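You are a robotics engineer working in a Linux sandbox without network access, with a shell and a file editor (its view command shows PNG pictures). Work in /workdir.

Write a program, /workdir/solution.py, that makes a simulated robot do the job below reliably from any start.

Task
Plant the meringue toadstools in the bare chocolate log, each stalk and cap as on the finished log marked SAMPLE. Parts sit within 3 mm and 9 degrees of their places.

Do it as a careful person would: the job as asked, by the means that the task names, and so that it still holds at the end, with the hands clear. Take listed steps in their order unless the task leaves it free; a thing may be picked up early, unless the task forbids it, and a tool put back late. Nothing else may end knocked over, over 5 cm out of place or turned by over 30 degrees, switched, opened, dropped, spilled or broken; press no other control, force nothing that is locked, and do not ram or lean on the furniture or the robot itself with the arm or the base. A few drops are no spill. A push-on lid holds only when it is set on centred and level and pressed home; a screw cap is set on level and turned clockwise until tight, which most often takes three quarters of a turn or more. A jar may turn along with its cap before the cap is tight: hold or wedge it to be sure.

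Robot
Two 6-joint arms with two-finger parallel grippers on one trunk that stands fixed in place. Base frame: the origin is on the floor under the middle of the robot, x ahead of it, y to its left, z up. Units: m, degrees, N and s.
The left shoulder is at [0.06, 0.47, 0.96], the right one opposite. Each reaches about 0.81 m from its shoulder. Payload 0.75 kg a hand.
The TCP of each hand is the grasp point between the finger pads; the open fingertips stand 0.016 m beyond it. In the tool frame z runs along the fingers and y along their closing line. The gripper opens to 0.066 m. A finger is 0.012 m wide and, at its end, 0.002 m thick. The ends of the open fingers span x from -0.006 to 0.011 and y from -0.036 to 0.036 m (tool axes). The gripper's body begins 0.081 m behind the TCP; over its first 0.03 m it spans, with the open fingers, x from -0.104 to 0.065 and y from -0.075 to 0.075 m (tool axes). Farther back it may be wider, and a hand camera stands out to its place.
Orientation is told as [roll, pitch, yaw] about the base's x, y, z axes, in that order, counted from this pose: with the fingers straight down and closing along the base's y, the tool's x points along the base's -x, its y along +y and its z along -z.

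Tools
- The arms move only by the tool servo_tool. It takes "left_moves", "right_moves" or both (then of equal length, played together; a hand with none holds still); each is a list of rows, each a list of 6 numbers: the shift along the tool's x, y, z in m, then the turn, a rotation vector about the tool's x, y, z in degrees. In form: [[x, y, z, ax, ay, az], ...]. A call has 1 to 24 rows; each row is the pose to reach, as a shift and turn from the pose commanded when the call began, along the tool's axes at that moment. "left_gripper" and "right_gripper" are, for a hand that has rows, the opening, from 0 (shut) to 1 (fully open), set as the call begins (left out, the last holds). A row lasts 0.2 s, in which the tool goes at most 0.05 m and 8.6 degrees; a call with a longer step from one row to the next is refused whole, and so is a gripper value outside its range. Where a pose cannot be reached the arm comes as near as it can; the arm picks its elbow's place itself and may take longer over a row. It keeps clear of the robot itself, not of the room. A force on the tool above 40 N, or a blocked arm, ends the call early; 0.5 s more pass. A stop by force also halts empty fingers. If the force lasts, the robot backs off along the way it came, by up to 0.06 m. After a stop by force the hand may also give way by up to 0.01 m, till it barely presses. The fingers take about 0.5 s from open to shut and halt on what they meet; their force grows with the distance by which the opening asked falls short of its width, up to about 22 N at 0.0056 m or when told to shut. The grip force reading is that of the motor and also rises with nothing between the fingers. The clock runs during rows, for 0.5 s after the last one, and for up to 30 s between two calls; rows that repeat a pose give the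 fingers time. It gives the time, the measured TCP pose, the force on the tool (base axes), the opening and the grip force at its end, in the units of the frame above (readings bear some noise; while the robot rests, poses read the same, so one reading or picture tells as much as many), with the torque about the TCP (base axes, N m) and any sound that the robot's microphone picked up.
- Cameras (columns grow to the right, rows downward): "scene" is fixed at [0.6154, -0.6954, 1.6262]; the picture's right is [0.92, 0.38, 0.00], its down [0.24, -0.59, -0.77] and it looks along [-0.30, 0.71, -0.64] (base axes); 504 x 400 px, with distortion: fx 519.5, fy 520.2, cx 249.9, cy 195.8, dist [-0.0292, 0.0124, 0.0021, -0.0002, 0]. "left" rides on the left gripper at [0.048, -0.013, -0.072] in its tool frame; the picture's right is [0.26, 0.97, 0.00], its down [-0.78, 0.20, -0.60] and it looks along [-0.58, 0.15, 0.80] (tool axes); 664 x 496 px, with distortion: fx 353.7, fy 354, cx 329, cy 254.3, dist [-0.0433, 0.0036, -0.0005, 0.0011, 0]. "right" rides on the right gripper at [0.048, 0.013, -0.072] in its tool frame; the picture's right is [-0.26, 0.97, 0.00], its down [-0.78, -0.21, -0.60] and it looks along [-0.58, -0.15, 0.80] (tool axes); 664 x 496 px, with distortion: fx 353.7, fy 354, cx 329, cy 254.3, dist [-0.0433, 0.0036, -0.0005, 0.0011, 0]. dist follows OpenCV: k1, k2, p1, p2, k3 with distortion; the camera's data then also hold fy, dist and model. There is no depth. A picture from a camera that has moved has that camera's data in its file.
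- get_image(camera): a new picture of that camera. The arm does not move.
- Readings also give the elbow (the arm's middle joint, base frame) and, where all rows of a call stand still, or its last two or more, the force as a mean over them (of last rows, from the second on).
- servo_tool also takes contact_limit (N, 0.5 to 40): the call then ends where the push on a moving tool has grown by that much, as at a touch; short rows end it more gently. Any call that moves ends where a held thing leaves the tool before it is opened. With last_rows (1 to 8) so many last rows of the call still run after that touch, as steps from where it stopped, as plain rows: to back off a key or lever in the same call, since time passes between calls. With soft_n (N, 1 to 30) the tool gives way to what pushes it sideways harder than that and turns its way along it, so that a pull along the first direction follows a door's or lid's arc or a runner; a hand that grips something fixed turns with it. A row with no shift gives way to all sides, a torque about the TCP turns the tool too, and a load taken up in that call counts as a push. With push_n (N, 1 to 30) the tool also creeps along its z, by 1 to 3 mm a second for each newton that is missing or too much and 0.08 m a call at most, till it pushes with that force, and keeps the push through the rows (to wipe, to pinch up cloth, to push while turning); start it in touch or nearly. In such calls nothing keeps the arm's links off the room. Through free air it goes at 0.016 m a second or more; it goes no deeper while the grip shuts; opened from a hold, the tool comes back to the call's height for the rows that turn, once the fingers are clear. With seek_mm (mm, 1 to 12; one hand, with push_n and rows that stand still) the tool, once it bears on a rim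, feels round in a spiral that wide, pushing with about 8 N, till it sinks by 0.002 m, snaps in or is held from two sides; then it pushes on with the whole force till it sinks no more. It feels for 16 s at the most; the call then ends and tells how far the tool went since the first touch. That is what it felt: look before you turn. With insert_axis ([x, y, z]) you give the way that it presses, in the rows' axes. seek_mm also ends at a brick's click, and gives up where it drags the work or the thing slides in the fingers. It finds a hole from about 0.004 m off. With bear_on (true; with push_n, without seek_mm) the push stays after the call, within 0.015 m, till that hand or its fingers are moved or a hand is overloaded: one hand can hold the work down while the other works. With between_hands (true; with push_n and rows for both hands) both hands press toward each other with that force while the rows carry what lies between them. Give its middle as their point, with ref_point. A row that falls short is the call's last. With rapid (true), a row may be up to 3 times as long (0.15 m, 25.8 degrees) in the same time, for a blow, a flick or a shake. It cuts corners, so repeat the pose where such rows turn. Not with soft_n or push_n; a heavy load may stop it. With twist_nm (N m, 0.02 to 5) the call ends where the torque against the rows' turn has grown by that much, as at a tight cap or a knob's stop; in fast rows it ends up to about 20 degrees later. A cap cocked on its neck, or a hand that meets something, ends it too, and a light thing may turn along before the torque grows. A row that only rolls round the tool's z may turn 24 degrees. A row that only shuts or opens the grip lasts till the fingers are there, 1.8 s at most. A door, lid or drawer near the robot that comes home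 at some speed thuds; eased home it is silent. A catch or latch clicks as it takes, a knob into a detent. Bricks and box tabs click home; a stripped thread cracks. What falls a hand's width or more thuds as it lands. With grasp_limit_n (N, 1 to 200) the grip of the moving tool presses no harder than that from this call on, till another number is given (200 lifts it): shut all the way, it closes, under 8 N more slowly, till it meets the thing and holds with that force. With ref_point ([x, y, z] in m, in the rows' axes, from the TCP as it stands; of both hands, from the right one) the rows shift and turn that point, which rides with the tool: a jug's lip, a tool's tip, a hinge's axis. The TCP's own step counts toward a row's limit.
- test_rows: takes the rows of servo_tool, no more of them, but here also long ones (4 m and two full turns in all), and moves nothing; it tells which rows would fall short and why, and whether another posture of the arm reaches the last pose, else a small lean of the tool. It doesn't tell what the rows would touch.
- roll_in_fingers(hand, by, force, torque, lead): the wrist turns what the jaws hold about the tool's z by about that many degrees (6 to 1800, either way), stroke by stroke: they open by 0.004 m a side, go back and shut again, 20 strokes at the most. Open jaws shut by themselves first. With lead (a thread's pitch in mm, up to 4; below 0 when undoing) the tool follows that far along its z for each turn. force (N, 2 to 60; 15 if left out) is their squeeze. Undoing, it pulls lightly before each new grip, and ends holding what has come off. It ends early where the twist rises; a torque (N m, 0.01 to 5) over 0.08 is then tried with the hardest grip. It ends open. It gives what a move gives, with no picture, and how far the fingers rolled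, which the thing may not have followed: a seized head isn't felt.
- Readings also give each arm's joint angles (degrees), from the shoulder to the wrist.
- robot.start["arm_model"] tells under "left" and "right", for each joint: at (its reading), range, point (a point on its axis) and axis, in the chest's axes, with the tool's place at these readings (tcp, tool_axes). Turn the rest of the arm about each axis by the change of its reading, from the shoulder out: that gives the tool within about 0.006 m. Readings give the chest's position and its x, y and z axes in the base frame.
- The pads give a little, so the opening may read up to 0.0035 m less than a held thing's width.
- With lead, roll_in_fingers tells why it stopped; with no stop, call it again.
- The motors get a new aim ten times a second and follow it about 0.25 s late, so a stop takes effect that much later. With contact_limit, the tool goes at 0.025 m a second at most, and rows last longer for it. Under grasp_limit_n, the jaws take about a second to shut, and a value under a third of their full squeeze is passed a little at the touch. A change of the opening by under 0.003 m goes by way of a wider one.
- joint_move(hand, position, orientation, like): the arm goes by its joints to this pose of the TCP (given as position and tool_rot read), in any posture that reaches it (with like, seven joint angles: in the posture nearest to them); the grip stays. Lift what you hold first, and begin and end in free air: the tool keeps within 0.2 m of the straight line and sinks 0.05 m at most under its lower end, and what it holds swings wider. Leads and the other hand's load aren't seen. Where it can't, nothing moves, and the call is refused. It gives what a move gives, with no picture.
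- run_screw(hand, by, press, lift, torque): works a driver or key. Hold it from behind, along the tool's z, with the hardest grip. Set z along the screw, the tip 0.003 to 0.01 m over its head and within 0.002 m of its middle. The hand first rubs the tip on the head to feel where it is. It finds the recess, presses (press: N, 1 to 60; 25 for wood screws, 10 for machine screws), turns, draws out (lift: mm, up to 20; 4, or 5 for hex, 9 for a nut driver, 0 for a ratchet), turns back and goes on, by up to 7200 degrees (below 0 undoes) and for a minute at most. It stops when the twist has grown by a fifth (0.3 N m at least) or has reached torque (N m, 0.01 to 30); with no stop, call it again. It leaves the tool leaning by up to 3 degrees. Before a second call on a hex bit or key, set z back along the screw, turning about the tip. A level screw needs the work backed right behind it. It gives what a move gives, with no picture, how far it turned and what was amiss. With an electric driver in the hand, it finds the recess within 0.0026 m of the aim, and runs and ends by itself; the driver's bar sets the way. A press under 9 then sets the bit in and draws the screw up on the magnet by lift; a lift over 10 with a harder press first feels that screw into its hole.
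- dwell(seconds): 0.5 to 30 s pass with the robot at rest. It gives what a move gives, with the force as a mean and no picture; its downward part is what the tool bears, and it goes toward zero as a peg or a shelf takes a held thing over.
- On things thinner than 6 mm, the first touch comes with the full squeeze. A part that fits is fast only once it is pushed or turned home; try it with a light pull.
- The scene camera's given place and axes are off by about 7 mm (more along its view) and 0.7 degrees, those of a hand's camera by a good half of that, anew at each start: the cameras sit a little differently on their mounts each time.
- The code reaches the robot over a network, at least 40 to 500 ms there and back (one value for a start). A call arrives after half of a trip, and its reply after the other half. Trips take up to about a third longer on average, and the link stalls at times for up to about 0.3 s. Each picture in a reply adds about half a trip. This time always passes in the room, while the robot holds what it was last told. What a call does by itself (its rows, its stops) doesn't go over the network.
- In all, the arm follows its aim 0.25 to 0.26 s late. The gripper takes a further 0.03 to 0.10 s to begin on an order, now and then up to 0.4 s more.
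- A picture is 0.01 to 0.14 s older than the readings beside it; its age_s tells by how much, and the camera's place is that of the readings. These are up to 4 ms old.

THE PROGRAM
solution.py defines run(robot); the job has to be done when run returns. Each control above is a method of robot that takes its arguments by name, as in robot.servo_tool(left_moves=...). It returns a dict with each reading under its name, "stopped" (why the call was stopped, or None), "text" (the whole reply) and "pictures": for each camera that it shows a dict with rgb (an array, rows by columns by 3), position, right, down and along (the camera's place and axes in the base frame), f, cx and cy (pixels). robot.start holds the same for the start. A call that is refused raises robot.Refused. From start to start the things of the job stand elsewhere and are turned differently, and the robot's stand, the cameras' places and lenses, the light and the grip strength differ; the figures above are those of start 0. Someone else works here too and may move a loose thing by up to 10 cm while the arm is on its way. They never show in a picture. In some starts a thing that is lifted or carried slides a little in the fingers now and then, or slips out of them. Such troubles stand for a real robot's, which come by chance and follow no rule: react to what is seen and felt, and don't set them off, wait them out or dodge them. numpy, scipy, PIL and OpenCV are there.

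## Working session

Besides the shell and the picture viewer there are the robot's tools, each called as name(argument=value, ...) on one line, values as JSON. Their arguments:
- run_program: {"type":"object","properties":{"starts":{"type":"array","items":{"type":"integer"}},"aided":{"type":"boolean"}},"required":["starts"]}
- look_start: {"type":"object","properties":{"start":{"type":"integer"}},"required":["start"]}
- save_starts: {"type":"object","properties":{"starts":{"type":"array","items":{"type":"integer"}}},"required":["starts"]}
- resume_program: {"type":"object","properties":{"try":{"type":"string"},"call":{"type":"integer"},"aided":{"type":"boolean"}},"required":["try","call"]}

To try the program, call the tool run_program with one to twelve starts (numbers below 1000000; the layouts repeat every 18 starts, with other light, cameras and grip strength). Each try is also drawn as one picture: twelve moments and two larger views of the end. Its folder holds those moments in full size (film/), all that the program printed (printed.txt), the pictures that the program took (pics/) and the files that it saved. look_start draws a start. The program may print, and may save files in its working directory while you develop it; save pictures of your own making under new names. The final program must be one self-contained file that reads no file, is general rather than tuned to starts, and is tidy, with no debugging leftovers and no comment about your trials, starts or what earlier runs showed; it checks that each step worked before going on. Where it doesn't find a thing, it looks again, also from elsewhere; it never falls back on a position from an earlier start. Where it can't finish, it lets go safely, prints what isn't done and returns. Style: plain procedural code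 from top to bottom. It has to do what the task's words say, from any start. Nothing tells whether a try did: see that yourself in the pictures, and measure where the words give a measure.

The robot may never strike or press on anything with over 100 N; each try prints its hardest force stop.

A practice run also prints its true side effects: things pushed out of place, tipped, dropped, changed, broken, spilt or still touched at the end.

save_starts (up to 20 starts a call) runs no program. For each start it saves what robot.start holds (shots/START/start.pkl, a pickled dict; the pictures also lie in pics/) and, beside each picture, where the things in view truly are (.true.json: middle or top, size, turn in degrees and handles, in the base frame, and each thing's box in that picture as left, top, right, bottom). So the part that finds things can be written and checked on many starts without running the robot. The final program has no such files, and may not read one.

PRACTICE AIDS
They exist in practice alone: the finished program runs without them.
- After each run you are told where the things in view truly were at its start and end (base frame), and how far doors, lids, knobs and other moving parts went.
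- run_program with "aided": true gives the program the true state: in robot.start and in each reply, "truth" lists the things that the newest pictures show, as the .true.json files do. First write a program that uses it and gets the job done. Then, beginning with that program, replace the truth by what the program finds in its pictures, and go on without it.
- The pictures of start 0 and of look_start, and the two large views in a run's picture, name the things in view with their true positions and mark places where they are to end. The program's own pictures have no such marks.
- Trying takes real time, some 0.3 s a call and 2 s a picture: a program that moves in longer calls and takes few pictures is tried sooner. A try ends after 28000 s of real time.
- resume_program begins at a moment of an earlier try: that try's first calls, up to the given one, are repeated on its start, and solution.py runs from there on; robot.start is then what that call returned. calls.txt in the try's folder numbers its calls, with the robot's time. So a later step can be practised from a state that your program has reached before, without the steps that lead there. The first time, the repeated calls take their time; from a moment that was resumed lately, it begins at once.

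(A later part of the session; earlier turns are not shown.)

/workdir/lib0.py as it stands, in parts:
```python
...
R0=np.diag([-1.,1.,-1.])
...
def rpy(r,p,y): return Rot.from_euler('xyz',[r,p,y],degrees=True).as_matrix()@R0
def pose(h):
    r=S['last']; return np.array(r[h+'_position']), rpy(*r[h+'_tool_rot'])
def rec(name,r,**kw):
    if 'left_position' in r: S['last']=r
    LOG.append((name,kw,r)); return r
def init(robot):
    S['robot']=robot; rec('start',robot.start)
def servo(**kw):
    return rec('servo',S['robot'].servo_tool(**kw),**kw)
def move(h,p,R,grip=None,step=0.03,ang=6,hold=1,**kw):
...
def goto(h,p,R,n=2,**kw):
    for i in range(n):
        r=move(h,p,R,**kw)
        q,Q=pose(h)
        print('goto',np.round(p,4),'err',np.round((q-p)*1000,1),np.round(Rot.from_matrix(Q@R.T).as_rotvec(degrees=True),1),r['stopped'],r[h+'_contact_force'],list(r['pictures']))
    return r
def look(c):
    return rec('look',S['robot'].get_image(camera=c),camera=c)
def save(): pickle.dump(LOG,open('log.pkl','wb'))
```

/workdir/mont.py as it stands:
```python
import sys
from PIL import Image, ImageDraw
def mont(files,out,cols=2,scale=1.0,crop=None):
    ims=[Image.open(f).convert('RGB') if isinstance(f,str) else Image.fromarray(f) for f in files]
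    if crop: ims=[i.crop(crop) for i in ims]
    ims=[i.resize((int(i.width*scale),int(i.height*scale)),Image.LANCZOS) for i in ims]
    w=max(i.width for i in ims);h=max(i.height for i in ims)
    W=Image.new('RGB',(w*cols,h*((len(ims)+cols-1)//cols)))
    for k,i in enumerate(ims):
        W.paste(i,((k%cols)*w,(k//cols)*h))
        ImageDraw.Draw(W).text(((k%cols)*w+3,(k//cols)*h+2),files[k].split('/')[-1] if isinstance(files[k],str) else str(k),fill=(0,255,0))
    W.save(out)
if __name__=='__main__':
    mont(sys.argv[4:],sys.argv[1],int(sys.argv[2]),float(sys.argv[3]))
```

View /workdir/v/a.png

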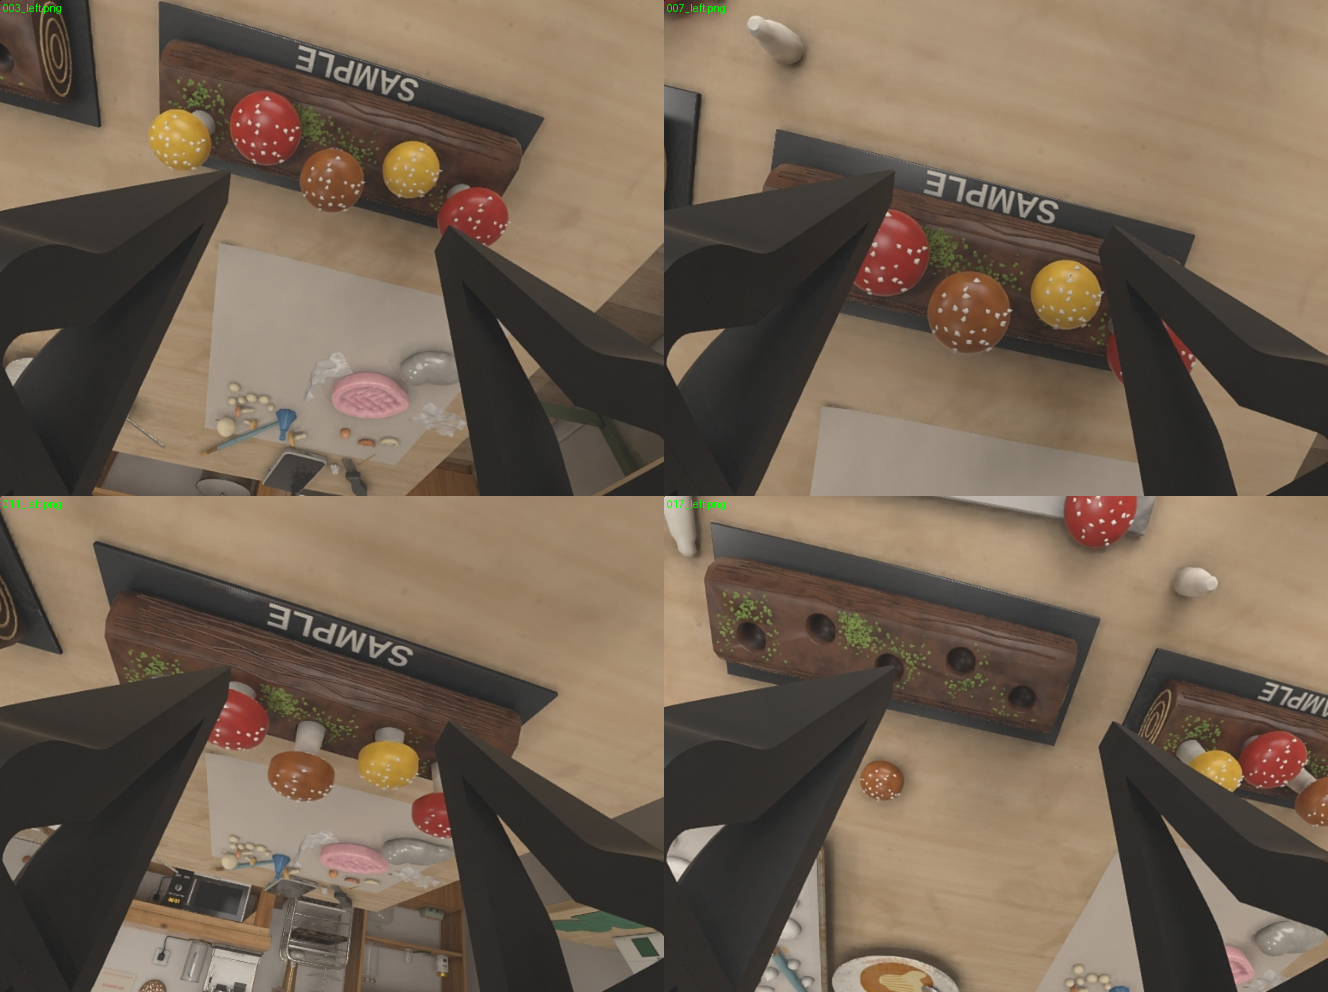

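View /workdir/v/b.png

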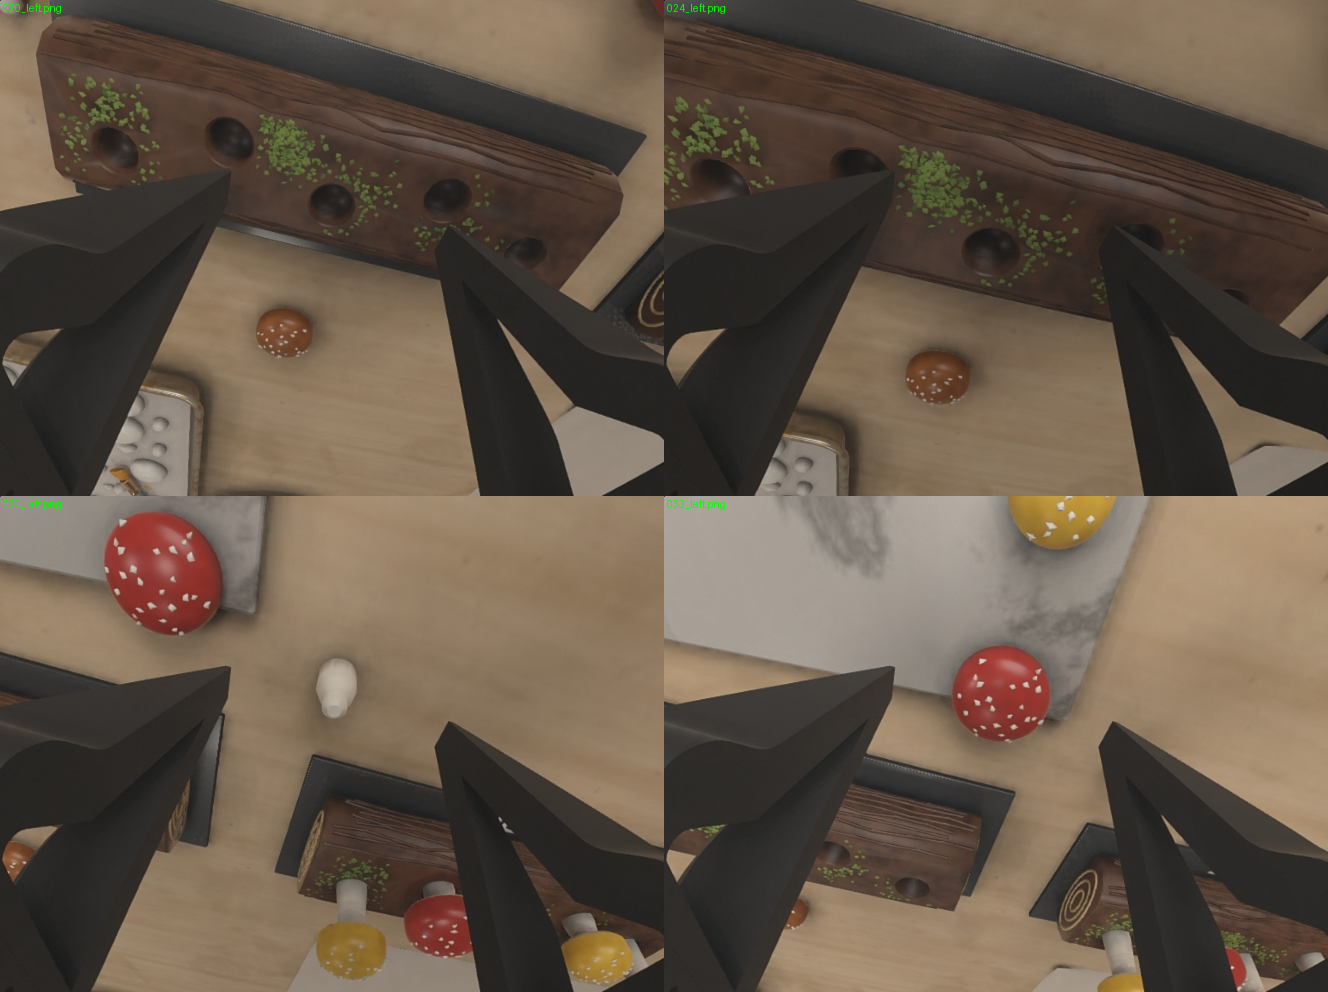

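```bash
cd /workdir; cat > reach.py <<'EOF'
import json,numpy as np
def mintilt(p,sy):
    d=np.hypot(p[0]-0.06,p[1]-sy)
    for t in range(0,90):
        a=np.radians(t)
        if np.hypot(d-0.2*np.sin(a),p[2]-0.96+0.2*np.cos(a))<0.595: return t
    return 99
for s in range(18):
    T=json.load(open(f'shots/{s}/pics/000_scene.true.json'))['things']
    L=[o for o in T if o['name'].startswith('bare')][0]
    a=np.radians(L['yaw']); out=[]
    for i in range(5):
        u=0.096-0.048*i; v=0.01*(1 if i%2==0 else -1)
        p=[L['centre'][0]+u*np.cos(a)-v*np.sin(a),L['centre'][1]+u*np.sin(a)+v*np.cos(a),1.0]
        out.append('%d/%d'%(mintilt(p,0.47),mintilt(p,-0.47)))
    st=['%s%s%d/%d'%(o['name'][0],'*' if o['tilt']>5 else '',mintilt([*o['centre'][:2],0.96],.47),mintilt([*o['centre'][:2],0.96],-.47)) for o in T if 'toadstool' in o['name'] and 'log' not in o['name']]
    print(s,' '.join(out),'|',' '.join(st))
EOF
python3 reach.py; python3 -c "
from mont import mont
P='runs/003_start0/pics/'
from PIL import Image
import numpy as np
a=np.array(Image.open(P+'020_left.png').crop((170,90,390,250)))
b=np.array(Image.open(P+'030_left.png').crop((230,120,450,280)))
c=np.array(Image.open(P+'007_left.png').crop((20,0,240,160)))
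d=np.array(Image.open(P+'011_left.png').crop((230,180,450,340)))
a=np.clip(a*2.0,0,255).astype('uint8')
mont([a,b,c,d],'v/a.png',2,3)
"
```

```text
0 25/30 12/37 7/52 0/62 0/99 | t45/0 r0/60 s0/99 y42/0 t0/0 b29/99 s34/0 r0/9 t*22/2 y0/48
1 46/11 31/16 25/29 13/36 8/51 | t56/0 r99/0 s0/0 y7/0 t0/58 b0/17 s39/44 r0/99 t17/0 y0/61
2 34/40 22/46 18/64 6/78 4/99 | t*29/0 r0/18 s0/60 y0/36 t30/99 b0/99 s0/23 r0/99 t*35/0 y3/0
3 16/99 24/99 23/66 33/53 34/37 | t59/0 r0/0 s0/7 y32/0 t0/99 b0/33 s0/34 r0/51 t0/99 y16/8
4 99/23 99/18 62/25 44/22 32/30 | t0/52 r4/0 s*16/7 y56/0 t0/52 b34/0 s*3/20 r0/37 t99/0 y*19/0
5 76/13 53/15 44/27 30/31 24/44 | t16/0 r0/10 s*0/41 y*0/0 t1/0 b0/56 s99/0 r0/99 t27/0 y99/0
6 21/29 8/35 3/50 0/60 0/99 | t0/55 r0/1 s22/0 y14/0 t0/34 b20/99 s0/0 r49/18 t73/0 y0/40
7 46/11 31/16 25/29 13/36 8/51 | t35/68 r63/0 s0/10 y54/0 t0/70 b24/0 s99/0 r0/99 t45/0 y*0/0
8 15/99 25/99 25/99 36/76 38/53 | t*15/6 r0/23 s21/27 y0/4 t2/23 b0/99 s*22/0 r*0/29 t41/0 y2/0
9 24/99 13/99 0/99 0/99 0/99 | t0/0 r*5/3 s0/19 y0/45 t0/22 b0/39 s0/15 r19/20 t0/99 y20/0
10 99/7 61/10 52/22 37/27 32/40 | t99/0 r0/35 s2/9 y23/0 t0/0 b0/38 s99/0 r80/0 t*0/0 y47/0
11 99/0 67/8 68/22 54/32 56/47 | t0/10 r5/0 s25/0 y99/0 t25/0 b0/51 s99/0 r*0/8 t0/20 y47/0
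12 29/27 44/24 53/13 78/12 99/1 | t60/0 r62/0 s0/57 y99/0 t99/0 b0/6 s35/0 r13/0 t0/0 y0/32
13 49/21 35/27 31/41 20/50 18/70 | t0/32 r0/33 s0/79 y99/0 t*53/0 b0/0 s99/0 r0/65 t99/0 y0/18
14 47/44 34/50 30/69 18/99 16/99 | t4/0 r0/7 s*0/99 y*1/0 t0/29 b0/50 s10/32 r0/99 t0/56 y85/0
15 1/87 14/71 20/52 33/48 41/35 | t0/33 r24/0 s0/48 y0/9 t0/0 b0/31 s0/17 r0/81 t43/0 y8/0
16 46/36 32/41 28/57 16/66 13/99 | t*1/27 r0/13 s*0/99 y10/0 t0/99 b0/86 s0/56 r35/0 t9/0 y50/0
17 36/32 51/34 67/27 99/30 99/24 | t99/0 r68/0 s44/0 y99/0 t0/9 b0/49 s99/0 r19/0 t16/0 y99/0
```

View /workdir/v/a.png

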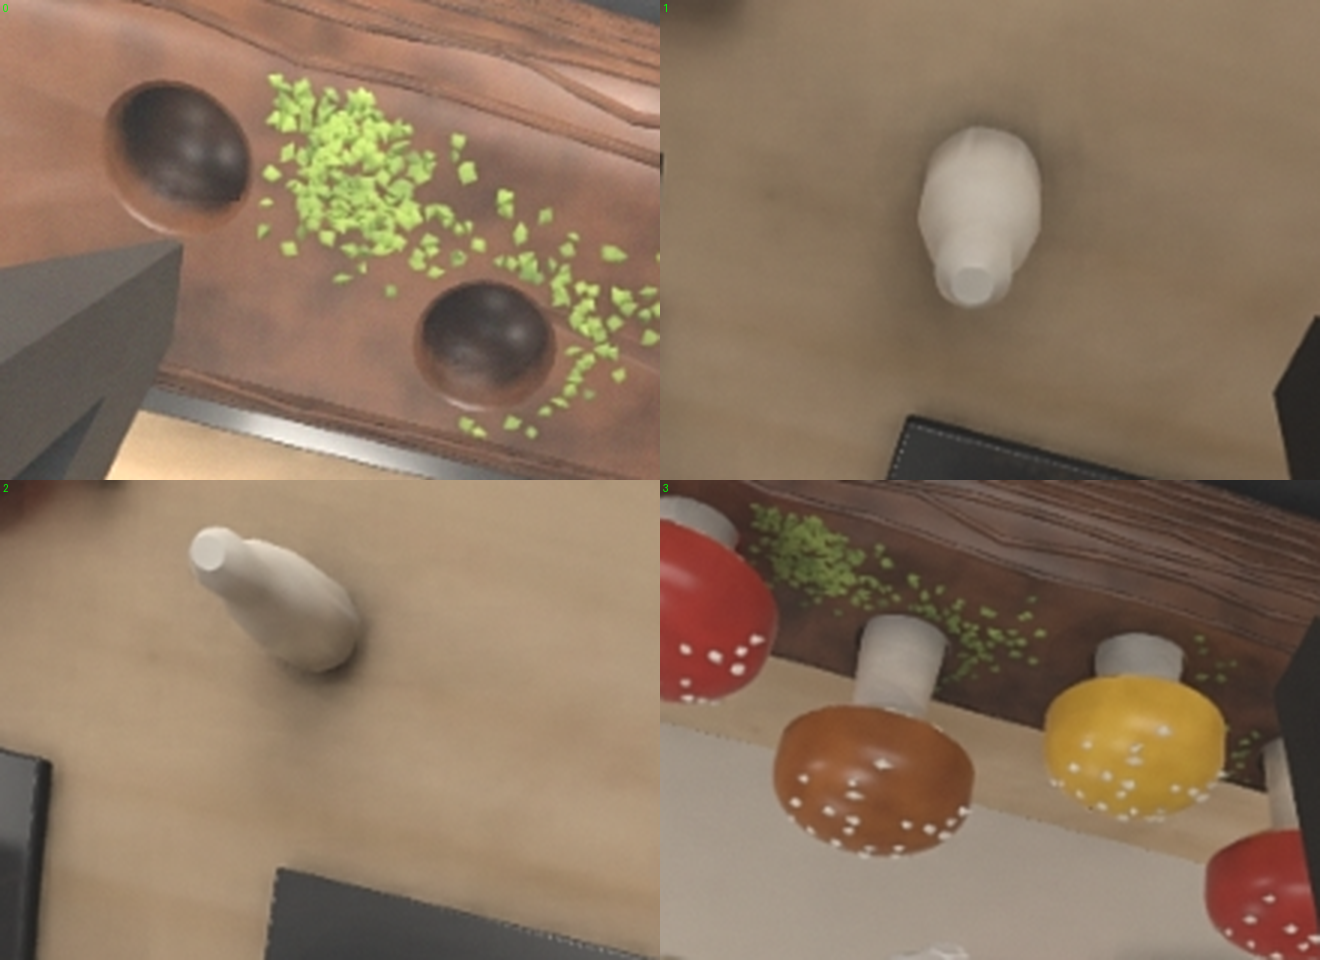

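```bash
cd /workdir; cat >> lib0.py <<'EOF'
SH={'left':np.array([0.06,0.47,0.96]),'right':np.array([0.06,-0.47,0.96])}
def ori(az,tilt,spin=0):
    return Rot.from_euler('z',az,degrees=True).as_matrix()@Rot.from_euler('y',-tilt,degrees=True).as_matrix()@R0@Rot.from_euler('z',spin,degrees=True).as_matrix()
def bearing(h,p): return np.degrees(np.arctan2(p[1]-SH[h][1],p[0]-SH[h][0]))
def reach(h,p,R): return np.linalg.norm(np.array(p)-0.2*R[:,2]-SH[h])
def nudge(h,d,hold=2,**kw):
    p0,Rc=pose(h); row=[float(x) for x in np.r_[Rc.T@np.array(d),0,0,0]]
    return servo(**{h+'_moves':[row]*(1+hold)},**kw)
EOF
cat > solution.py <<'EOF'
import sys; sys.path.insert(0,'/workdir')
from lib0 import *
def run(robot):
    init(robot); rng=np.random.default_rng(1)
    T=[o for o in robot.start['truth'] if o['name'].startswith('bare')][0]; c=np.array(T['centre'])
    try:
      for h in ('left','right'):
        n=0
        while n<22:
            p=c+[rng.uniform(-0.06,0.02),rng.uniform(-0.1,0.1),rng.uniform(0.075,0.17)]
            R=ori(bearing(h,p)+rng.uniform(-35,35),rng.uniform(-10,45),rng.uniform(-20,20))
            if reach(h,p,R)>0.592: continue
            if n==0: move(h,[p[0],p[1],1.12],R if reach(h,[p[0],p[1],1.12],R)<0.6 else ori(bearing(h,p),40))
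            move(h,p,R,hold=2); look(h); n+=1
        p=c+[-0.02,0.03 if h=='left' else -0.06,0.085]; R=ori(bearing(h,p),30)
        goto(h,p,R); look(h)
        for ax in range(3):
            for s in (1,1,1,1,-1,-1,-1,-1):
                d=np.zeros(3); d[ax]=0.003*s; a=pose(h)[0]; r=nudge(h,d); b=pose(h)[0]
                r2=rec('dwell',robot.dwell(seconds=1.5)); b2=pose(h)[0]
                print(h,d*1000,np.round((b-a)*1000,1),np.round((b2-b)*1000,1),r[h+'_joint angles'],r[h+'_contact_force'])
                if s*ax>=0 or True: look(h)
        sy=SH[h][1]
        move(h,p+[-0.03,0,0.1],ori(bearing(h,p),40)); move(h,[0.3,sy,1.15],ori(0,0))
    finally: save()
EOF
```

```text
(no output)
```

run_program(starts=[0], aided=true)

```text
start 0: the program ran to its end; ended at 334 s after 244 calls; force stops 0; side effects: none; picture: runs/004_start0/film.png
truly, at the start (base frame, m): bare chocolate log middle [0.49, 0.11, 0.918], turned -90.0 degrees; tall toadstool stalk middle [0.442, -0.139, 0.925], turned 86.0 degrees; red toadstool cap middle [0.372, 0.222, 0.917], turned -54.0 degrees; short toadstool stalk middle [0.397, 0.3, 0.918], turned -73.0 degrees; yellow toadstool cap middle [0.343, -0.181, 0.909], turned 54.0 degrees; tall toadstool stalk middle [0.314, 0.023, 0.933], turned -62.0 degrees; brown toadstool cap middle [0.617, 0.106, 0.909], turned -134.0 degrees; short toadstool stalk middle [0.458, -0.084, 0.918], turned 35.0 degrees; red toadstool cap middle [0.285, 0.078, 0.917], turned -123.0 degrees; tall toadstool stalk middle [0.435, -0.048, 0.908], turned 98.0 degrees; yellow toadstool cap middle [0.293, 0.219, 0.917], turned 70.0 degrees; marble meringue board middle [0.331, 0.074, 0.904], turned -86.0 degrees; finished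 toadstool log middle [0.5, 0.44, 0.941], turned -90.0 degrees; brown food colour cap middle [0.596, -0.463, 0.965], turned -90.0 degrees; brown food colour bottle middle [0.596, -0.463, 0.932], turned -90.0 degrees; squirrel lid middle [0.688, -0.344, 1.018], turned -90.0 degrees
truly, at the end (base frame, m): bare chocolate log middle [0.49, 0.11, 0.918], turned -90.0 degrees; tall toadstool stalk middle [0.442, -0.139, 0.925], turned 86.0 degrees; red toadstool cap middle [0.372, 0.222, 0.917], turned -54.0 degrees; short toadstool stalk middle [0.397, 0.3, 0.918], turned -73.0 degrees; yellow toadstool cap middle [0.343, -0.181, 0.909], turned 54.0 degrees; tall toadstool stalk middle [0.314, 0.023, 0.933], turned -62.0 degrees; brown toadstool cap middle [0.617, 0.106, 0.909], turned -134.0 degrees; short toadstool stalk middle [0.458, -0.084, 0.918], turned 35.0 degrees; red toadstool cap middle [0.285, 0.078, 0.917], turned -123.0 degrees; tall toadstool stalk middle [0.435, -0.048, 0.908], turned 98.0 degrees; yellow toadstool cap middle [0.293, 0.219, 0.917], turned 70.0 degrees; finished toadstool log middle [0.5, 0.44, 0.941], turned -90.0 degrees; brown food colour cap middle [0.596, -0.463, 0.965], turned -90.0 degrees; brown food colour bottle middle [0.596, -0.463, 0.932], turned -90.0 degrees; squirrel lid middle [0.688, -0.344, 1.018], turned -90.0 degrees
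.5, 55.6, 0.0, 16.1, 0.1, 78.3, -0.5] [-5.1, -5.2, -1.5]
right [3. 0. 0.] [0.2 0.  0. ] [ 0.2 -0.2 -0.1] [51.5, 55.6, 0.0, 16.0, 0.1, 78.4, -0.5] [-3.9, -3.7, -0.3]
right [3. 0. 0.] [ 1.3 -0.5 -1.1] [0.3 0.  0.1] [51.3, 56.1, 0.0, 15.3, 0.2, 78.7, -0.7] [-4.2, -3.9, -0.2]
right [-3.  0.  0.] [-0.2 -0.4 -0.7] [-0.1  0.1 -0.7] [51.3, 55.9, 0.0, 15.7, 0.2, 78.5, -0.7] [1.3, 1.3, 1.4]
right [-3.  0.  0.] [ -1.6   1.1 -21.7] [-0.3  0.1  0.4] [51.4, 56.3, 0.0, 18.7, 0.1, 77.0, -0.6] [8.3, 8.6, 0.8]
right [-3.  0.  0.] [-3.2 -0.4 -1.6] [-0.3  0.1  0.4] [51.7, 53.7, 0.0, 24.0, 0.0, 74.4, -0.4] [11.3, 12.1, 1.4]
right [-3.  0.  0.] [-2.5  0.6 -0.3] [-0.3 -0.1  0. ] [52.0, 53.0, 0.0, 25.4, -0.2, 73.8, 0.0] [11.4, 13.1, 2.8]
right [0. 3. 0.] [-0.8  1.  18.8] [-0.2  0.2  0.5] [52.1, 52.3, 0.0, 23.6, -0.2, 74.8, 0.1] [-6.4, -8.7, -4.2]
right [0. 3. 0.] [0.3 3.  6.5] [-0.2  0.2  0.2] [52.3, 54.8, 0.0, 17.4, -0.3, 77.8, 0.3] [-4.8, -7.5, 0.0]
right [0. 3. 0.] [-0.1  0.7 -0.5] [-0.5  0.4 -0.1] [52.4, 55.5, 0.0, 16.1, -0.4, 78.4, 0.3] [-1.2, -2.4, 0.3]
right [0. 3. 0.] [-0.2  1.  -0.5] [-0.2  0.2 -0.2] [52.6, 56.7, 0.0, 14.0, -0.4, 79.4, 0.5] [-1.1, -2.1, 1.6]
right [ 0. -3.  0.] [ -0.3  -0.1 -25.2] [0.  0.  0.5] [52.6, 56.2, 0.0, 19.2, -0.4, 76.7, 0.5] [7.5, 9.7, -0.2]
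right [ 0. -3.  0.] [-1.1 -2.   0.4] [ 0.2 -0.2  0.4] [52.6, 54.1, 0.0, 23.2, -0.4, 74.9, 0.4] [10.0, 12.6, 1.0]
right [ 0. -3.  0.] [ 0.1 -2.9 -0.9] [ 0.1 -0.2  0.4] [52.4, 52.3, 0.0, 26.8, -0.4, 73.1, 0.4] [10.4, 14.1, 2.7]
right [ 0. -3.  0.] [-0.6 -3.  -0.3] [ 0.2 -0.3  1.2] [52.2, 50.4, 0.0, 30.4, -0.3, 71.3, 0.2] [11.2, 14.5, 3.2]
right [0. 0. 3.] [ 0.1 -0.3  7.2] [0.2 0.2 1.2] [52.2, 50.1, 0.0, 29.4, -0.3, 72.1, 0.2] [-3.8, -3.6, -3.9]
right [0. 0. 3.] [-0.2 -0.3 17.4] [0.2 0.1 0.4] [52.1, 49.8, 0.0, 26.9, -0.3, 73.7, 0.2] [-8.1, -10.2, -4.2]
right [0. 0. 3.] [-0.3 -0.5  5.7] [ 0.1  0.  -0.2] [52.1, 49.9, 0.0, 25.7, -0.3, 74.6, 0.2] [-8.3, -10.9, -4.0]
right [0. 0. 3.] [0.3 0.3 3. ] [0.1 0.1 0.2] [52.1, 50.5, 0.0, 23.9, -0.3, 75.6, 0.2] [-8.4, -11.3, -4.0]
right [ 0.  0. -3.] [  0.2   0.1 -19.3] [ 0.1 -0.2  0.1] [52.1, 51.0, 0.0, 26.2, -0.3, 74.2, 0.2] [8.0, 11.0, 3.0]
right [ 0.  0. -3.] [ 0.1  0.3 -5.4] [-0.1 -0.1  0.2] [52.1, 51.0, 0.0, 27.1, -0.3, 73.6, 0.2] [9.1, 11.4, 3.3]
right [ 0.  0. -3.] [ 0.5  0.3 -7.7] [-0.3  0.1  0.6] [52.1, 51.0, 0.0, 28.5, -0.2, 72.6, 0.1] [5.8, 7.0, -0.1]
right [ 0.  0. -3.] [ 0.5  0.4 -5. ] [-0.1 -0.2  0.7] [52.1, 51.0, 0.0, 29.3, -0.2, 71.8, 0.1] [10.5, 13.9, 1.5]
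```

```bash
cd /workdir; cat runs/004_start0/printed.txt | head -30 | cut -c1-130; ls runs/004_start0/pics/*_left.png | wc -l; python3 mont.py v/a.png 4 0.5 $(ls runs/004_start0/pics/*_left.png | sed -n '2,7p') $(ls runs/004_start0/pics/*_right.png | sed -n '2,7p')
```

```text
goto [0.47  0.14  1.003] err [-1.   2.9  0.2] [0.1 0.3 0.2] None [8.8, -5.9, 1.2] []
goto [0.47  0.14  1.003] err [-1.6  1.9  0.5] [0.1 0.1 0.1] None [4.2, -2.9, -0.2] []
left [3. 0. 0.] [ 1.1 -0.7  2.9] [ 0.4 -0.5  1. ] [38.8, 14.0, 0.0, 87.1, -0.1, 48.7, 0.1] [-2.0, 1.3, -3.7]
left [3. 0. 0.] [3.  1.2 3.8] [ 0.6 -0.1  0.7] [38.4, 14.0, 0.0, 86.4, 0.1, 48.8, -0.3] [-3.9, 2.8, -2.9]
left [3. 0. 0.] [2.1 0.6 2.8] [0.4 0.  0.8] [38.2, 14.0, 0.0, 85.9, 0.3, 49.0, -0.7] [-4.8, 3.4, -3.0]
left [3. 0. 0.] [ 2.1 -0.1  3.8] [ 0.4 -0.1  0.4] [38.0, 14.0, 0.0, 85.1, 0.4, 49.3, -1.0] [-6.4, 4.8, -2.6]
left [-3.  0.  0.] [-0.9 -0.9 -0.3] [-0.1  0.  -0.5] [38.1, 14.0, 0.0, 85.0, 0.4, 49.4, -0.9] [1.7, 0.2, 0.6]
left [-3.  0.  0.] [-2.5 -0.2 -3.4] [-0.3  0.  -0.4] [38.4, 14.1, 0.0, 85.5, 0.2, 49.3, -0.5] [4.3, -3.1, 1.9]
left [-3.  0.  0.] [-2.3  0.2 -4.2] [-0.3  0.1 -0.2] [38.5, 14.0, 0.0, 86.3, 0.1, 49.0, -0.3] [5.5, -4.4, 1.3]
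left [-3.  0.  0.] [-1.5  0.1 -3.9] [-0.3  0.1  0. ] [38.7, 13.9, 0.0, 87.2, 0.1, 48.4, -0.1] [6.5, -4.7, 1.6]
left [0. 3. 0.] [-0.9  0.6 -2.2] [-0.2  0.4  0.1] [38.7, 13.8, 0.0, 87.7, 0.0, 48.2, -0.1] [7.0, -5.8, 1.8]
left [0. 3. 0.] [ 0.   2.9 -1.7] [-0.2  0.3  0.1] [38.4, 13.6, 0.0, 88.3, 0.2, 48.0, -0.4] [8.1, -5.4, 1.5]
left [0. 3. 0.] [-0.2  2.4  0.3] [-0.2  0.3  0.1] [38.1, 13.2, 0.0, 88.8, 0.4, 47.9, -0.9] [7.1, -7.0, 0.7]
left [0. 3. 0.] [-0.4  2.4  0.9] [-0.2  0.4  0.1] [37.8, 12.7, 0.0, 89.3, 0.6, 47.8, -1.2] [7.4, -6.6, 1.1]
left [ 0. -3.  0.] [-0.1 -0.1  0.3] [ 0.1 -0.3  1.2] [37.8, 12.6, 0.0, 89.4, 0.6, 47.7, -1.2] [0.4, -0.7, -2.0]
left [ 0. -3.  0.] [-1.5 -2.8  0.7] [ 0.2 -0.5  0.9] [38.3, 12.5, 0.0, 89.2, 0.3, 47.7, -0.6] [-2.3, 2.5, -3.5]
left [ 0. -3.  0.] [-0.4 -2.   2.5] [ 0.1 -0.4  0.6] [38.6, 12.5, 0.0, 88.8, 0.1, 47.8, -0.2] [-2.7, 2.8, -3.0]
left [ 0. -3.  0.] [-0.3 -2.7  3.4] [ 0.2 -0.3  0.4] [38.9, 12.5, 0.0, 88.2, -0.1, 48.0, 0.2] [-4.6, 4.6, -4.1]
left [0. 0. 3.] [0.  0.2 1.7] [ 0.2 -0.5  0.6] [38.9, 12.5, 0.0, 87.7, -0.1, 48.6, 0.2] [-5.0, 2.9, -2.6]
left [0. 0. 3.] [-0.2  0.3  2. ] [ 0.5 -0.4  0.6] [38.9, 12.5, 0.0, 87.2, -0.1, 49.2, 0.2] [-4.0, 2.3, -2.4]
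left [0. 0. 3.] [-0.3  0.2  1.2] [ 0.2 -0.1  1. ] [38.9, 12.5, 0.0, 86.7, -0.1, 49.7, 0.2] [-3.4, 3.0, -2.9]
left [0. 0. 3.] [ 0.6 -0.2  2.9] [0.1 0.  0.3] [38.9, 12.5, 0.0, 86.1, -0.1, 50.3, 0.2] [-1.3, 1.6, -1.0]
left [ 0.  0. -3.] [ 0.7 -0.7  0.6] [ 0.   0.1 -0.4] [38.9, 12.5, 0.0, 86.0, -0.1, 49.9, 0.2] [1.9, -2.2, 2.5]
left [ 0.  0. -3.] [ 0.5 -0.5 -0.3] [-0.2 -0.1 -0.7] [38.9, 12.5, 0.0, 86.2, -0.1, 49.5, 0.2] [2.8, -1.9, 3.0]
left [ 0.  0. -3.] [ 0.2 -0.1 -1. ] [ 0.   0.3 -0.8] [38.9, 12.5, 0.0, 86.6, -0.1, 49.0, 0.2] [3.0, -1.0, 3.1]
left [ 0.  0. -3.] [-0.4 -0.2 -2.8] [ 0.1  0.4 -0.8] [38.9, 12.5, 0.0, 87.3, -0.1, 48.2, 0.2] [1.4, -1.6, 3.0]
goto [0.47  0.05  1.003] err [ 1.8 -1.8  0.9] [ 0.4  0.5 -0.4] None [-7.3, -10.8, -3.3] []
goto [0.47  0.05  1.003] err [ 2.  -0.1 -2.6] [-0.1  0.2 -0.1] None [-3.0, -4.2, -0.2] []
right [3. 0. 0.] [0.5 0.9 1.5] [ 0.2  0.1 -0.2] [51.6, 53.4, 0.0, 20.5, 0.1, 76.2, -0.3] [-7.2, -9.2, -1.6]
right [3. 0. 0.] [1.7 0.3 0.1] [ 0.2 -0.1  0.2] [51.5, 55.6, 0.0, 16.1, 0.1, 78.3, -0.5] [-5.1, -5.2, -1.5]
48
```

View /workdir/v/a.png

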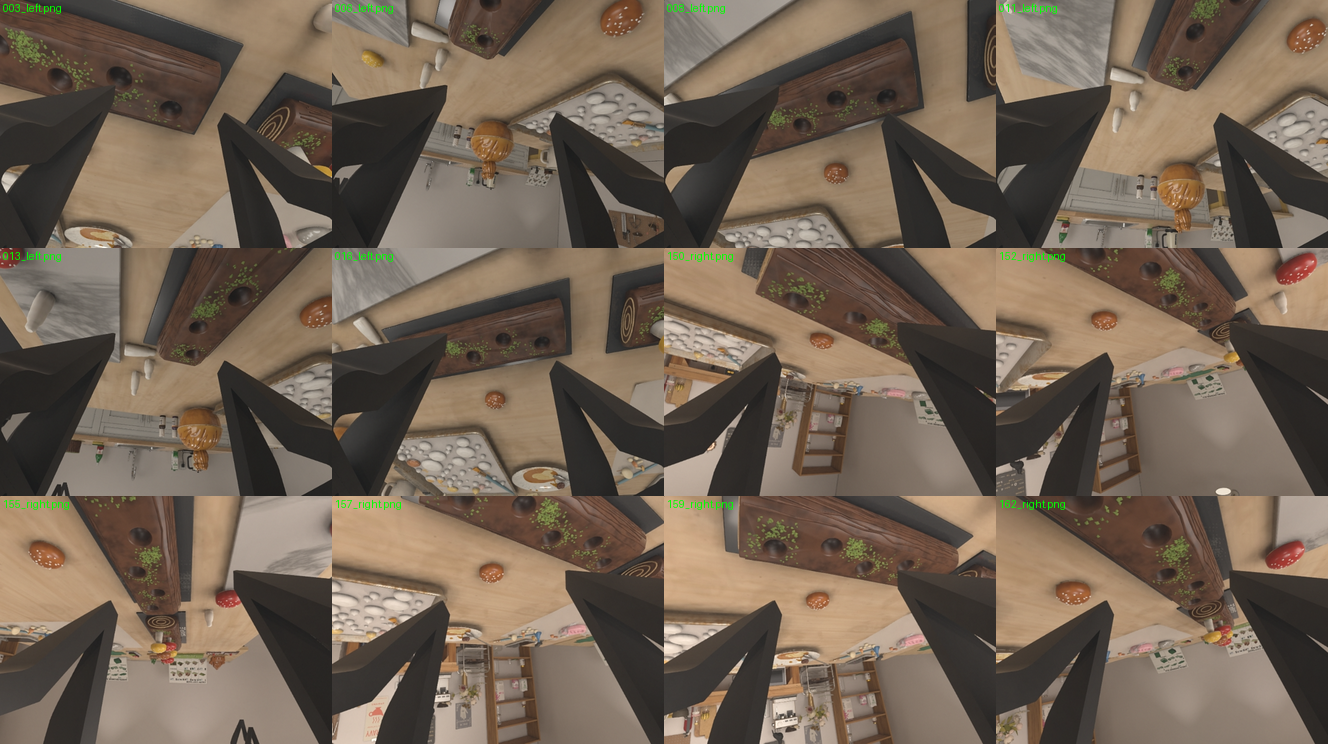

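```bash
cd /workdir; cat > kin.py <<'EOF'
import numpy as np
from scipy.spatial.transform import Rotation as Rot
from lib0 import rpy,R0
J=[0,1,3,4,5,6]
def model(start,h):
    m=start['arm_model'][h]
    return dict(at=np.array(m['at'])[J],pt=np.array(m['point'])[J]+[0,0,0.96],ax=np.array(m['axis'])[J],tcp=np.array(m['tcp'])+[0,0,0.96],R=Rot.from_matrix(np.array(m['tool_axes']).T).as_matrix())
def fk(m,q):
    R=np.eye(3);t=np.zeros(3);A=[];P=[]
    for i in range(6):
        a=m['ax'][i]/np.linalg.norm(m['ax'][i]);p=m['pt'][i]
        A.append(R@a);P.append(R@p+t)
        Ri=Rot.from_rotvec(a*np.radians(q[i]-m['at'][i])).as_matrix()
        t=R@(p-Ri@p)+t;R=R@Ri
    return R@m['tcp']+t,R@m['R'],np.array(A),np.array(P)
def ik(m,p,R,q):
    q=np.array(q,float)
    for i in range(60):
        a,B,A,P=fk(m,q)
        e=np.r_[p-a,Rot.from_matrix(R@B.T).as_rotvec()]
        if np.linalg.norm(e)<1e-7:break
        Jm=np.r_[np.cross(A,a-P).T,A.T]
        q+=np.degrees(np.linalg.solve(Jm.T@Jm+1e-6*np.eye(6),Jm.T@e)).clip(-10,10)
    return q
EOF
cat > an1.py <<'EOF'
import pickle,sys
from kin import *
np.set_printoptions(precision=2,suppress=True,linewidth=200)
L=pickle.load(open('runs/004_start0/log.pkl','rb'))
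st=L[0][2]
for h in ('left','right'):
    m=model(st,h); p=np.array(st[h+'_position']);R=rpy(*st[h+'_tool_rot']); qp=None;k=0
    for n,kw,r in L[1:]:
        if n=='servo' and h+'_moves' in kw:
            row=np.array(kw[h+'_moves'][-1]); p=p+R@row[:3];R=R@Rot.from_rotvec(row[3:],degrees=True).as_matrix()
            pm=np.array(r[h+'_position']);Rm=rpy(*r[h+'_tool_rot'])
            q=np.array(r[h+'_joint angles'])[J]
            qm=ik(m,pm,Rm,q); qc=ik(m,p,R,q);k+=1
            if qp is not None and (k<10 or k>23): print(h[0],k,'dcmd',(qc-qp)[:5],'err',(qm-qc)[:5],'pos',((pm-p)*1000).round(1))
            qp=qc
EOF
python3 an1.py
```

```text
l 2 dcmd [ -0.14  -6.3   32.76  -0.19 -26.43] err [ 0.23  1.9  -0.57  0.25  0.7 ] pos [ -0.8  -2.9 -13.4]
l 3 dcmd [ -0.63   3.34 -10.11  24.99 -13.  ] err [ 0.07 -0.96  1.54  0.11 -0.55] pos [-3.7  1.6  0.1]
l 4 dcmd [  3.22   7.21 -10.59 -21.    31.76] err [ 0.11 -0.59  0.88 -0.11 -0.47] pos [-1.5  0.4  0.7]
l 5 dcmd [  7.36   1.46  -9.16   5.25 -10.71] err [-0.04  0.22 -0.83 -0.28  0.91] pos [0.2 1.7 1.9]
l 6 dcmd [ -6.74 -17.87  36.78  11.28 -23.32] err [ 0.2   1.87 -0.74 -0.55  0.59] pos [  1.9  -1.9 -13.2]
l 7 dcmd [ -0.31   7.32 -21.79 -16.    32.43] err [ 0.21 -0.08  0.02 -0.17  0.01] pos [-0.9 -0.8  0.5]
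l 8 dcmd [ 17.5    0.74   6.16 -21.58 -36.69] err [-0.04 -0.49  0.02  0.13  0.8 ] pos [-1.6  3.1  3.3]
l 9 dcmd [-1.96  3.17 -1.52  8.47 -3.75] err [ 0.34 -0.43  0.7  -0.57  0.23] pos [-3.2  1.2 -0.5]
l 24 dcmd [  1.21 -10.19  15.76  -0.53 -26.59] err [-0.03  2.01 -0.55 -0.07  0.43] pos [  2.4  -1.4 -15.3]
l 25 dcmd [ 0.22  0.35 -0.36 -0.13 -0.29] err [-0.06  1.58 -0.06 -0.12  0.47] pos [  0.8   0.5 -14.9]
l 26 dcmd [-0.26  0.44 -0.64  0.18  0.2 ] err [ 0.17  1.08  0.25 -0.29  0.27] pos [ -1.1  -0.2 -12.1]
l 27 dcmd [-0.25  0.45 -0.65  0.18  0.2 ] err [ 0.11  0.62  0.14 -0.39  0.33] pos [-0.7  0.5 -7.3]
l 28 dcmd [-0.25  0.45 -0.65  0.17  0.2 ] err [ 0.08  0.2   0.22 -0.37  0.27] pos [-1.   1.1 -3.9]
l 29 dcmd [-0.25  0.45 -0.66  0.17  0.21] err [ 0.11 -0.22  0.08 -0.31  0.43] pos [-1.5  1.   0.7]
l 30 dcmd [ 0.25 -0.46  0.66 -0.17 -0.2 ] err [ 0.01  0.27 -0.66 -0.24  0.67] pos [ 1.  -0.   0.8]
l 31 dcmd [ 0.25 -0.45  0.65 -0.17 -0.2 ] err [ 0.02  0.74 -0.74 -0.32  0.8 ] pos [ 1.4 -0.3 -3.1]
l 32 dcmd [ 0.25 -0.45  0.64 -0.18 -0.2 ] err [-0.08  1.13 -0.56 -0.11  0.62] pos [ 1.8 -0.1 -7.6]
l 33 dcmd [ 0.26 -0.44  0.64 -0.18 -0.2 ] err [-0.21  1.53 -0.41 -0.02  0.27] pos [  3.    0.1 -11.7]
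l 34 dcmd [-0.32 -0.35  0.51  0.23 -0.15] err [ 0.14  1.76 -0.34 -0.27  0.07] pos [  1.7  -2.2 -13.8]
l 35 dcmd [-0.32 -0.35  0.5   0.23 -0.15] err [ 0.13  1.85 -0.23 -0.28  0.07] pos [  1.5  -1.9 -15.4]
l 36 dcmd [-0.33 -0.35  0.5   0.23 -0.15] err [ 0.21  1.81 -0.25 -0.34  0.12] pos [  1.1  -2.2 -14.9]
l 37 dcmd [-0.33 -0.34  0.49  0.24 -0.14] err [ 0.3   1.71 -0.3  -0.41  0.28] pos [  0.5  -2.5 -13.9]
l 38 dcmd [ 0.33  0.34 -0.49 -0.24  0.14] err [-0.04  1.23  0.35 -0.17  0.02] pos [  0.2   0.8 -13.5]
l 39 dcmd [ 0.33  0.35 -0.5  -0.23  0.15] err [ 0.08  0.86  0.57 -0.24 -0.04] pos [ -1.2   0.7 -11.7]
l 40 dcmd [ 0.32  0.35 -0.5  -0.23  0.15] err [ 0.04  0.44  0.64 -0.2  -0.09] pos [-1.4  1.2 -8.3]
l 41 dcmd [ 0.32  0.35 -0.51 -0.23  0.15] err [ 0.07  0.03  0.62 -0.22 -0.16] pos [-1.5  1.1 -4.4]
l 42 dcmd [-0.   -0.1  -0.44 -0.    0.54] err [ 0.06  0.2   0.49 -0.21  0.  ] pos [-1.3  1.  -5.3]
l 43 dcmd [-0.   -0.1  -0.44 -0.    0.54] err [ 0.09  0.24  0.51 -0.22 -0.06] pos [-1.3  0.8 -5.7]
l 44 dcmd [-0.   -0.09 -0.45 -0.    0.54] err [ 0.09  0.38  0.51 -0.22 -0.1 ] pos [-1.1  0.6 -6.9]
l 45 dcmd [-0.   -0.09 -0.45 -0.    0.54] err [ 0.05  0.46  0.26 -0.2  -0.02] pos [-0.3  0.3 -6. ]
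l 46 dcmd [ 0.    0.09  0.45  0.   -0.54] err [ 0.06  0.34 -0.19 -0.2   0.14] pos [ 0.5 -0.4 -2.1]
l 47 dcmd [ 0.    0.09  0.45  0.   -0.54] err [ 0.06  0.29 -0.49 -0.21  0.29] pos [ 1.  -0.8  0.2]
l 48 dcmd [ 0.    0.09  0.45  0.   -0.54] err [ 0.08  0.17 -0.5  -0.22  0.22] pos [ 1.  -1.   1.5]
l 49 dcmd [ 0.    0.1   0.44  0.   -0.54] err [ 0.1   0.11 -0.31 -0.24  0.09] pos [ 0.6 -0.9  0.9]
l 50 dcmd [ 2.76 -9.6  -0.25 -2.23  1.8 ] err [ 0.2   1.47  0.35 -0.23  0.09] pos [  0.9  -2.3 -15.7]
l 51 dcmd [-43.65 -23.86   5.67   3.59  56.81] err [-0.15  0.61  0.35  0.58  0.03] pos [ 1.3 -1.2 -4.3]
r 2 dcmd [  0.01  -2.59  24.64  -6.41 -20.49] err [ 0.08  2.44 -0.92 -0.35  1.02] pos [  2.1   1.4 -20.9]
r 3 dcmd [-11.07  -4.04  -2.48  43.32  -3.19] err [ 0.27  2.13  0.76 -0.88 -0.16] pos [  0.7   2.  -29.1]
r 4 dcmd [ -2.36  13.74 -21.1    7.95  23.85] err [-0.02  0.56 -0.26 -0.52  0.36] pos [ 1.3 -0.9 -5.5]
r 5 dcmd [  7.56  -0.55  -1.8  -31.38  -3.74] err [-0.03  0.21  0.47 -0.51  0.  ] pos [ 1.2 -1.7 -5.5]
r 6 dcmd [ 0.97 -0.23  2.25  3.81  2.29] err [ 0.04  0.71 -1.11 -0.66  0.48] pos [ 2.6  0.6 -0.7]
r 7 dcmd [-10.57   6.68  -3.73  32.1   -4.78] err [ 0.43  0.53 -0.46 -1.17  0.14] pos [-0.9  1.7 -4.6]
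r 8 dcmd [  7.36 -13.58  14.56 -19.23  -3.98] err [-0.06  2.99 -1.46 -0.71  0.67] pos [  5.7   2.9 -23.6]
r 9 dcmd [  7.26   3.93  -9.3  -29.32   1.43] err [-0.22  0.16  0.44 -0.24  0.08] pos [ 2.2 -2.4 -4.9]
r 24 dcmd [  0.5   19.96 -24.5   -1.82   7.19] err [-0.08  0.26  0.1  -0.49  0.29] pos [ 1.5 -2.2 -4.1]
r 25 dcmd [ 0.39  0.05  0.06 -0.6  -0.12] err [-0.25  1.33 -1.54 -0.36  1.06] pos [ 3.5 -2.3 -6.8]
r 26 dcmd [-0.24  1.92 -3.74  0.12  1.83] err [ 0.02  0.21  0.42 -0.55  0.02] pos [ 1.  -1.4 -5.3]
r 27 dcmd [ -0.24   5.67 -11.33   0.11   5.66] err [ 0.15 -3.14  7.17 -0.66 -3.38] pos [-0.1 -1.  -5.4]
r 28 dcmd [-0.24 -3.98  7.79  0.13 -4.18] err [ 0.35  0.56 -0.07 -0.77  0.42] pos [-2.7 -1.2 -5.2]
r 29 dcmd [-0.23  1.12 -4.74  0.12  1.01] err [ 0.42  0.33  3.11 -0.8   0.19] pos [-4.2 -1.9 -6.4]
r 30 dcmd [ 0.23 -0.79  4.44 -0.12 -0.67] err [ 0.15  0.85 -0.7  -0.67  0.6 ] pos [-1.1 -2.3 -7. ]
r 31 dcmd [ 0.24  3.79 -7.77 -0.13  3.98] err [ 0.1  -3.11 11.23 -0.55 -5.47] pos [  0.2  -1.1 -29.4]
r 32 dcmd [ 0.24 -5.82 11.65 -0.11 -5.82] err [ 0.15  0.33  4.45 -0.68 -2.04] pos [ -0.3  -1.4 -30.5]
r 33 dcmd [ 0.24 -1.91  3.74 -0.12 -1.83] err [ 0.18  1.34  2.44 -0.69 -1.03] pos [ -0.1  -0.6 -30.3]
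r 34 dcmd [ 0.19  2.6  -5.1  -0.1   2.5 ] err [ 0.13 -1.94  5.68 -0.66 -2.49] pos [ -1.2  -2.7 -11.7]
r 35 dcmd [  0.19   6.25 -12.47  -0.1    6.22] err [ 0.13 -5.47 11.64 -0.65 -5.52] pos [-1.1 -2.5 -4.7]
r 36 dcmd [ 0.19 -5.78 10.36 -0.09 -5.75] err [ 0.03  1.13 -0.28 -0.6   0.98] pos [-1.4 -4.6 -5.1]
r 37 dcmd [ 0.18  2.16 -2.1  -0.1   1.83] err [-0.03 -0.75  1.42 -0.51 -0.83] pos [-2.1 -6.2 -5.7]
r 38 dcmd [-0.18 -9.14  6.85  0.12 -8.43] err [ 0.19  8.48 -1.29 -0.64  5.56] pos [ -2.6  -3.1 -31.1]
r 39 dcmd [ -0.19  10.66 -10.86   0.07  10.2 ] err [ 0.35 -4.26 13.47 -0.7  -6.46] pos [ -3.7  -2.1 -30. ]
r 40 dcmd [-0.19 -4.21  8.38  0.1  -4.17] err [ 0.34 -1.85  8.67 -0.76 -4.07] pos [ -3.4  -2.2 -30.4]
r 41 dcmd [-0.19 -2.56  5.03  0.1  -2.47] err [ 0.37 -1.02  6.95 -0.79 -3.18] pos [ -3.9  -2.5 -30.2]
r 42 dcmd [-0.    0.65 -1.86 -0.    1.21] err [ 0.31 -1.97  7.91 -0.76 -3.69] pos [ -3.6  -2.9 -24.8]
r 43 dcmd [-0.    0.91 -2.39 -0.    1.47] err [ 0.32 -3.26  7.82 -0.81 -3.61] pos [-3.5 -2.9 -9.2]
r 44 dcmd [-0.    1.68 -3.93 -0.    2.25] err [ 0.31 -4.88 10.53 -0.8  -5.  ] pos [-3.6 -3.3 -6.1]
r 45 dcmd [-0.    0.4  -1.34 -0.    0.94] err [ 0.3  -4.31  9.44 -0.79 -4.48] pos [-3.2 -2.9 -6.3]
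r 46 dcmd [ 0.   -0.41  1.37  0.   -0.95] err [ 0.28 -3.64 10.88 -0.78 -5.19] pos [ -2.9  -2.8 -22.4]
r 47 dcmd [ 0.   -1.59  3.76  0.   -2.16] err [ 0.27 -2.    7.98 -0.78 -3.62] pos [ -2.8  -2.8 -24.7]
r 48 dcmd [ 0.   -0.92  2.4   0.   -1.48] err [ 0.25 -1.12  7.02 -0.77 -3.25] pos [ -2.4  -2.7 -29.2]
r 49 dcmd [ 0.   -0.67  1.89  0.   -1.23] err [ 0.26 -0.41  5.87 -0.78 -2.7 ] pos [ -2.3  -2.3 -30.6]
r 50 dcmd [  2.16 -13.82   5.83  -1.43  -4.  ] err [ 0.11  0.54  3.95 -0.4  -1.33] pos [  1.2   1.6 -31.4]
r 51 dcmd [-57.18 -58.99  64.64   3.97  35.63] err [-1.84 -0.23  0.93  0.3  -0.29] pos [-1.7 -6.5 -3.7]
```

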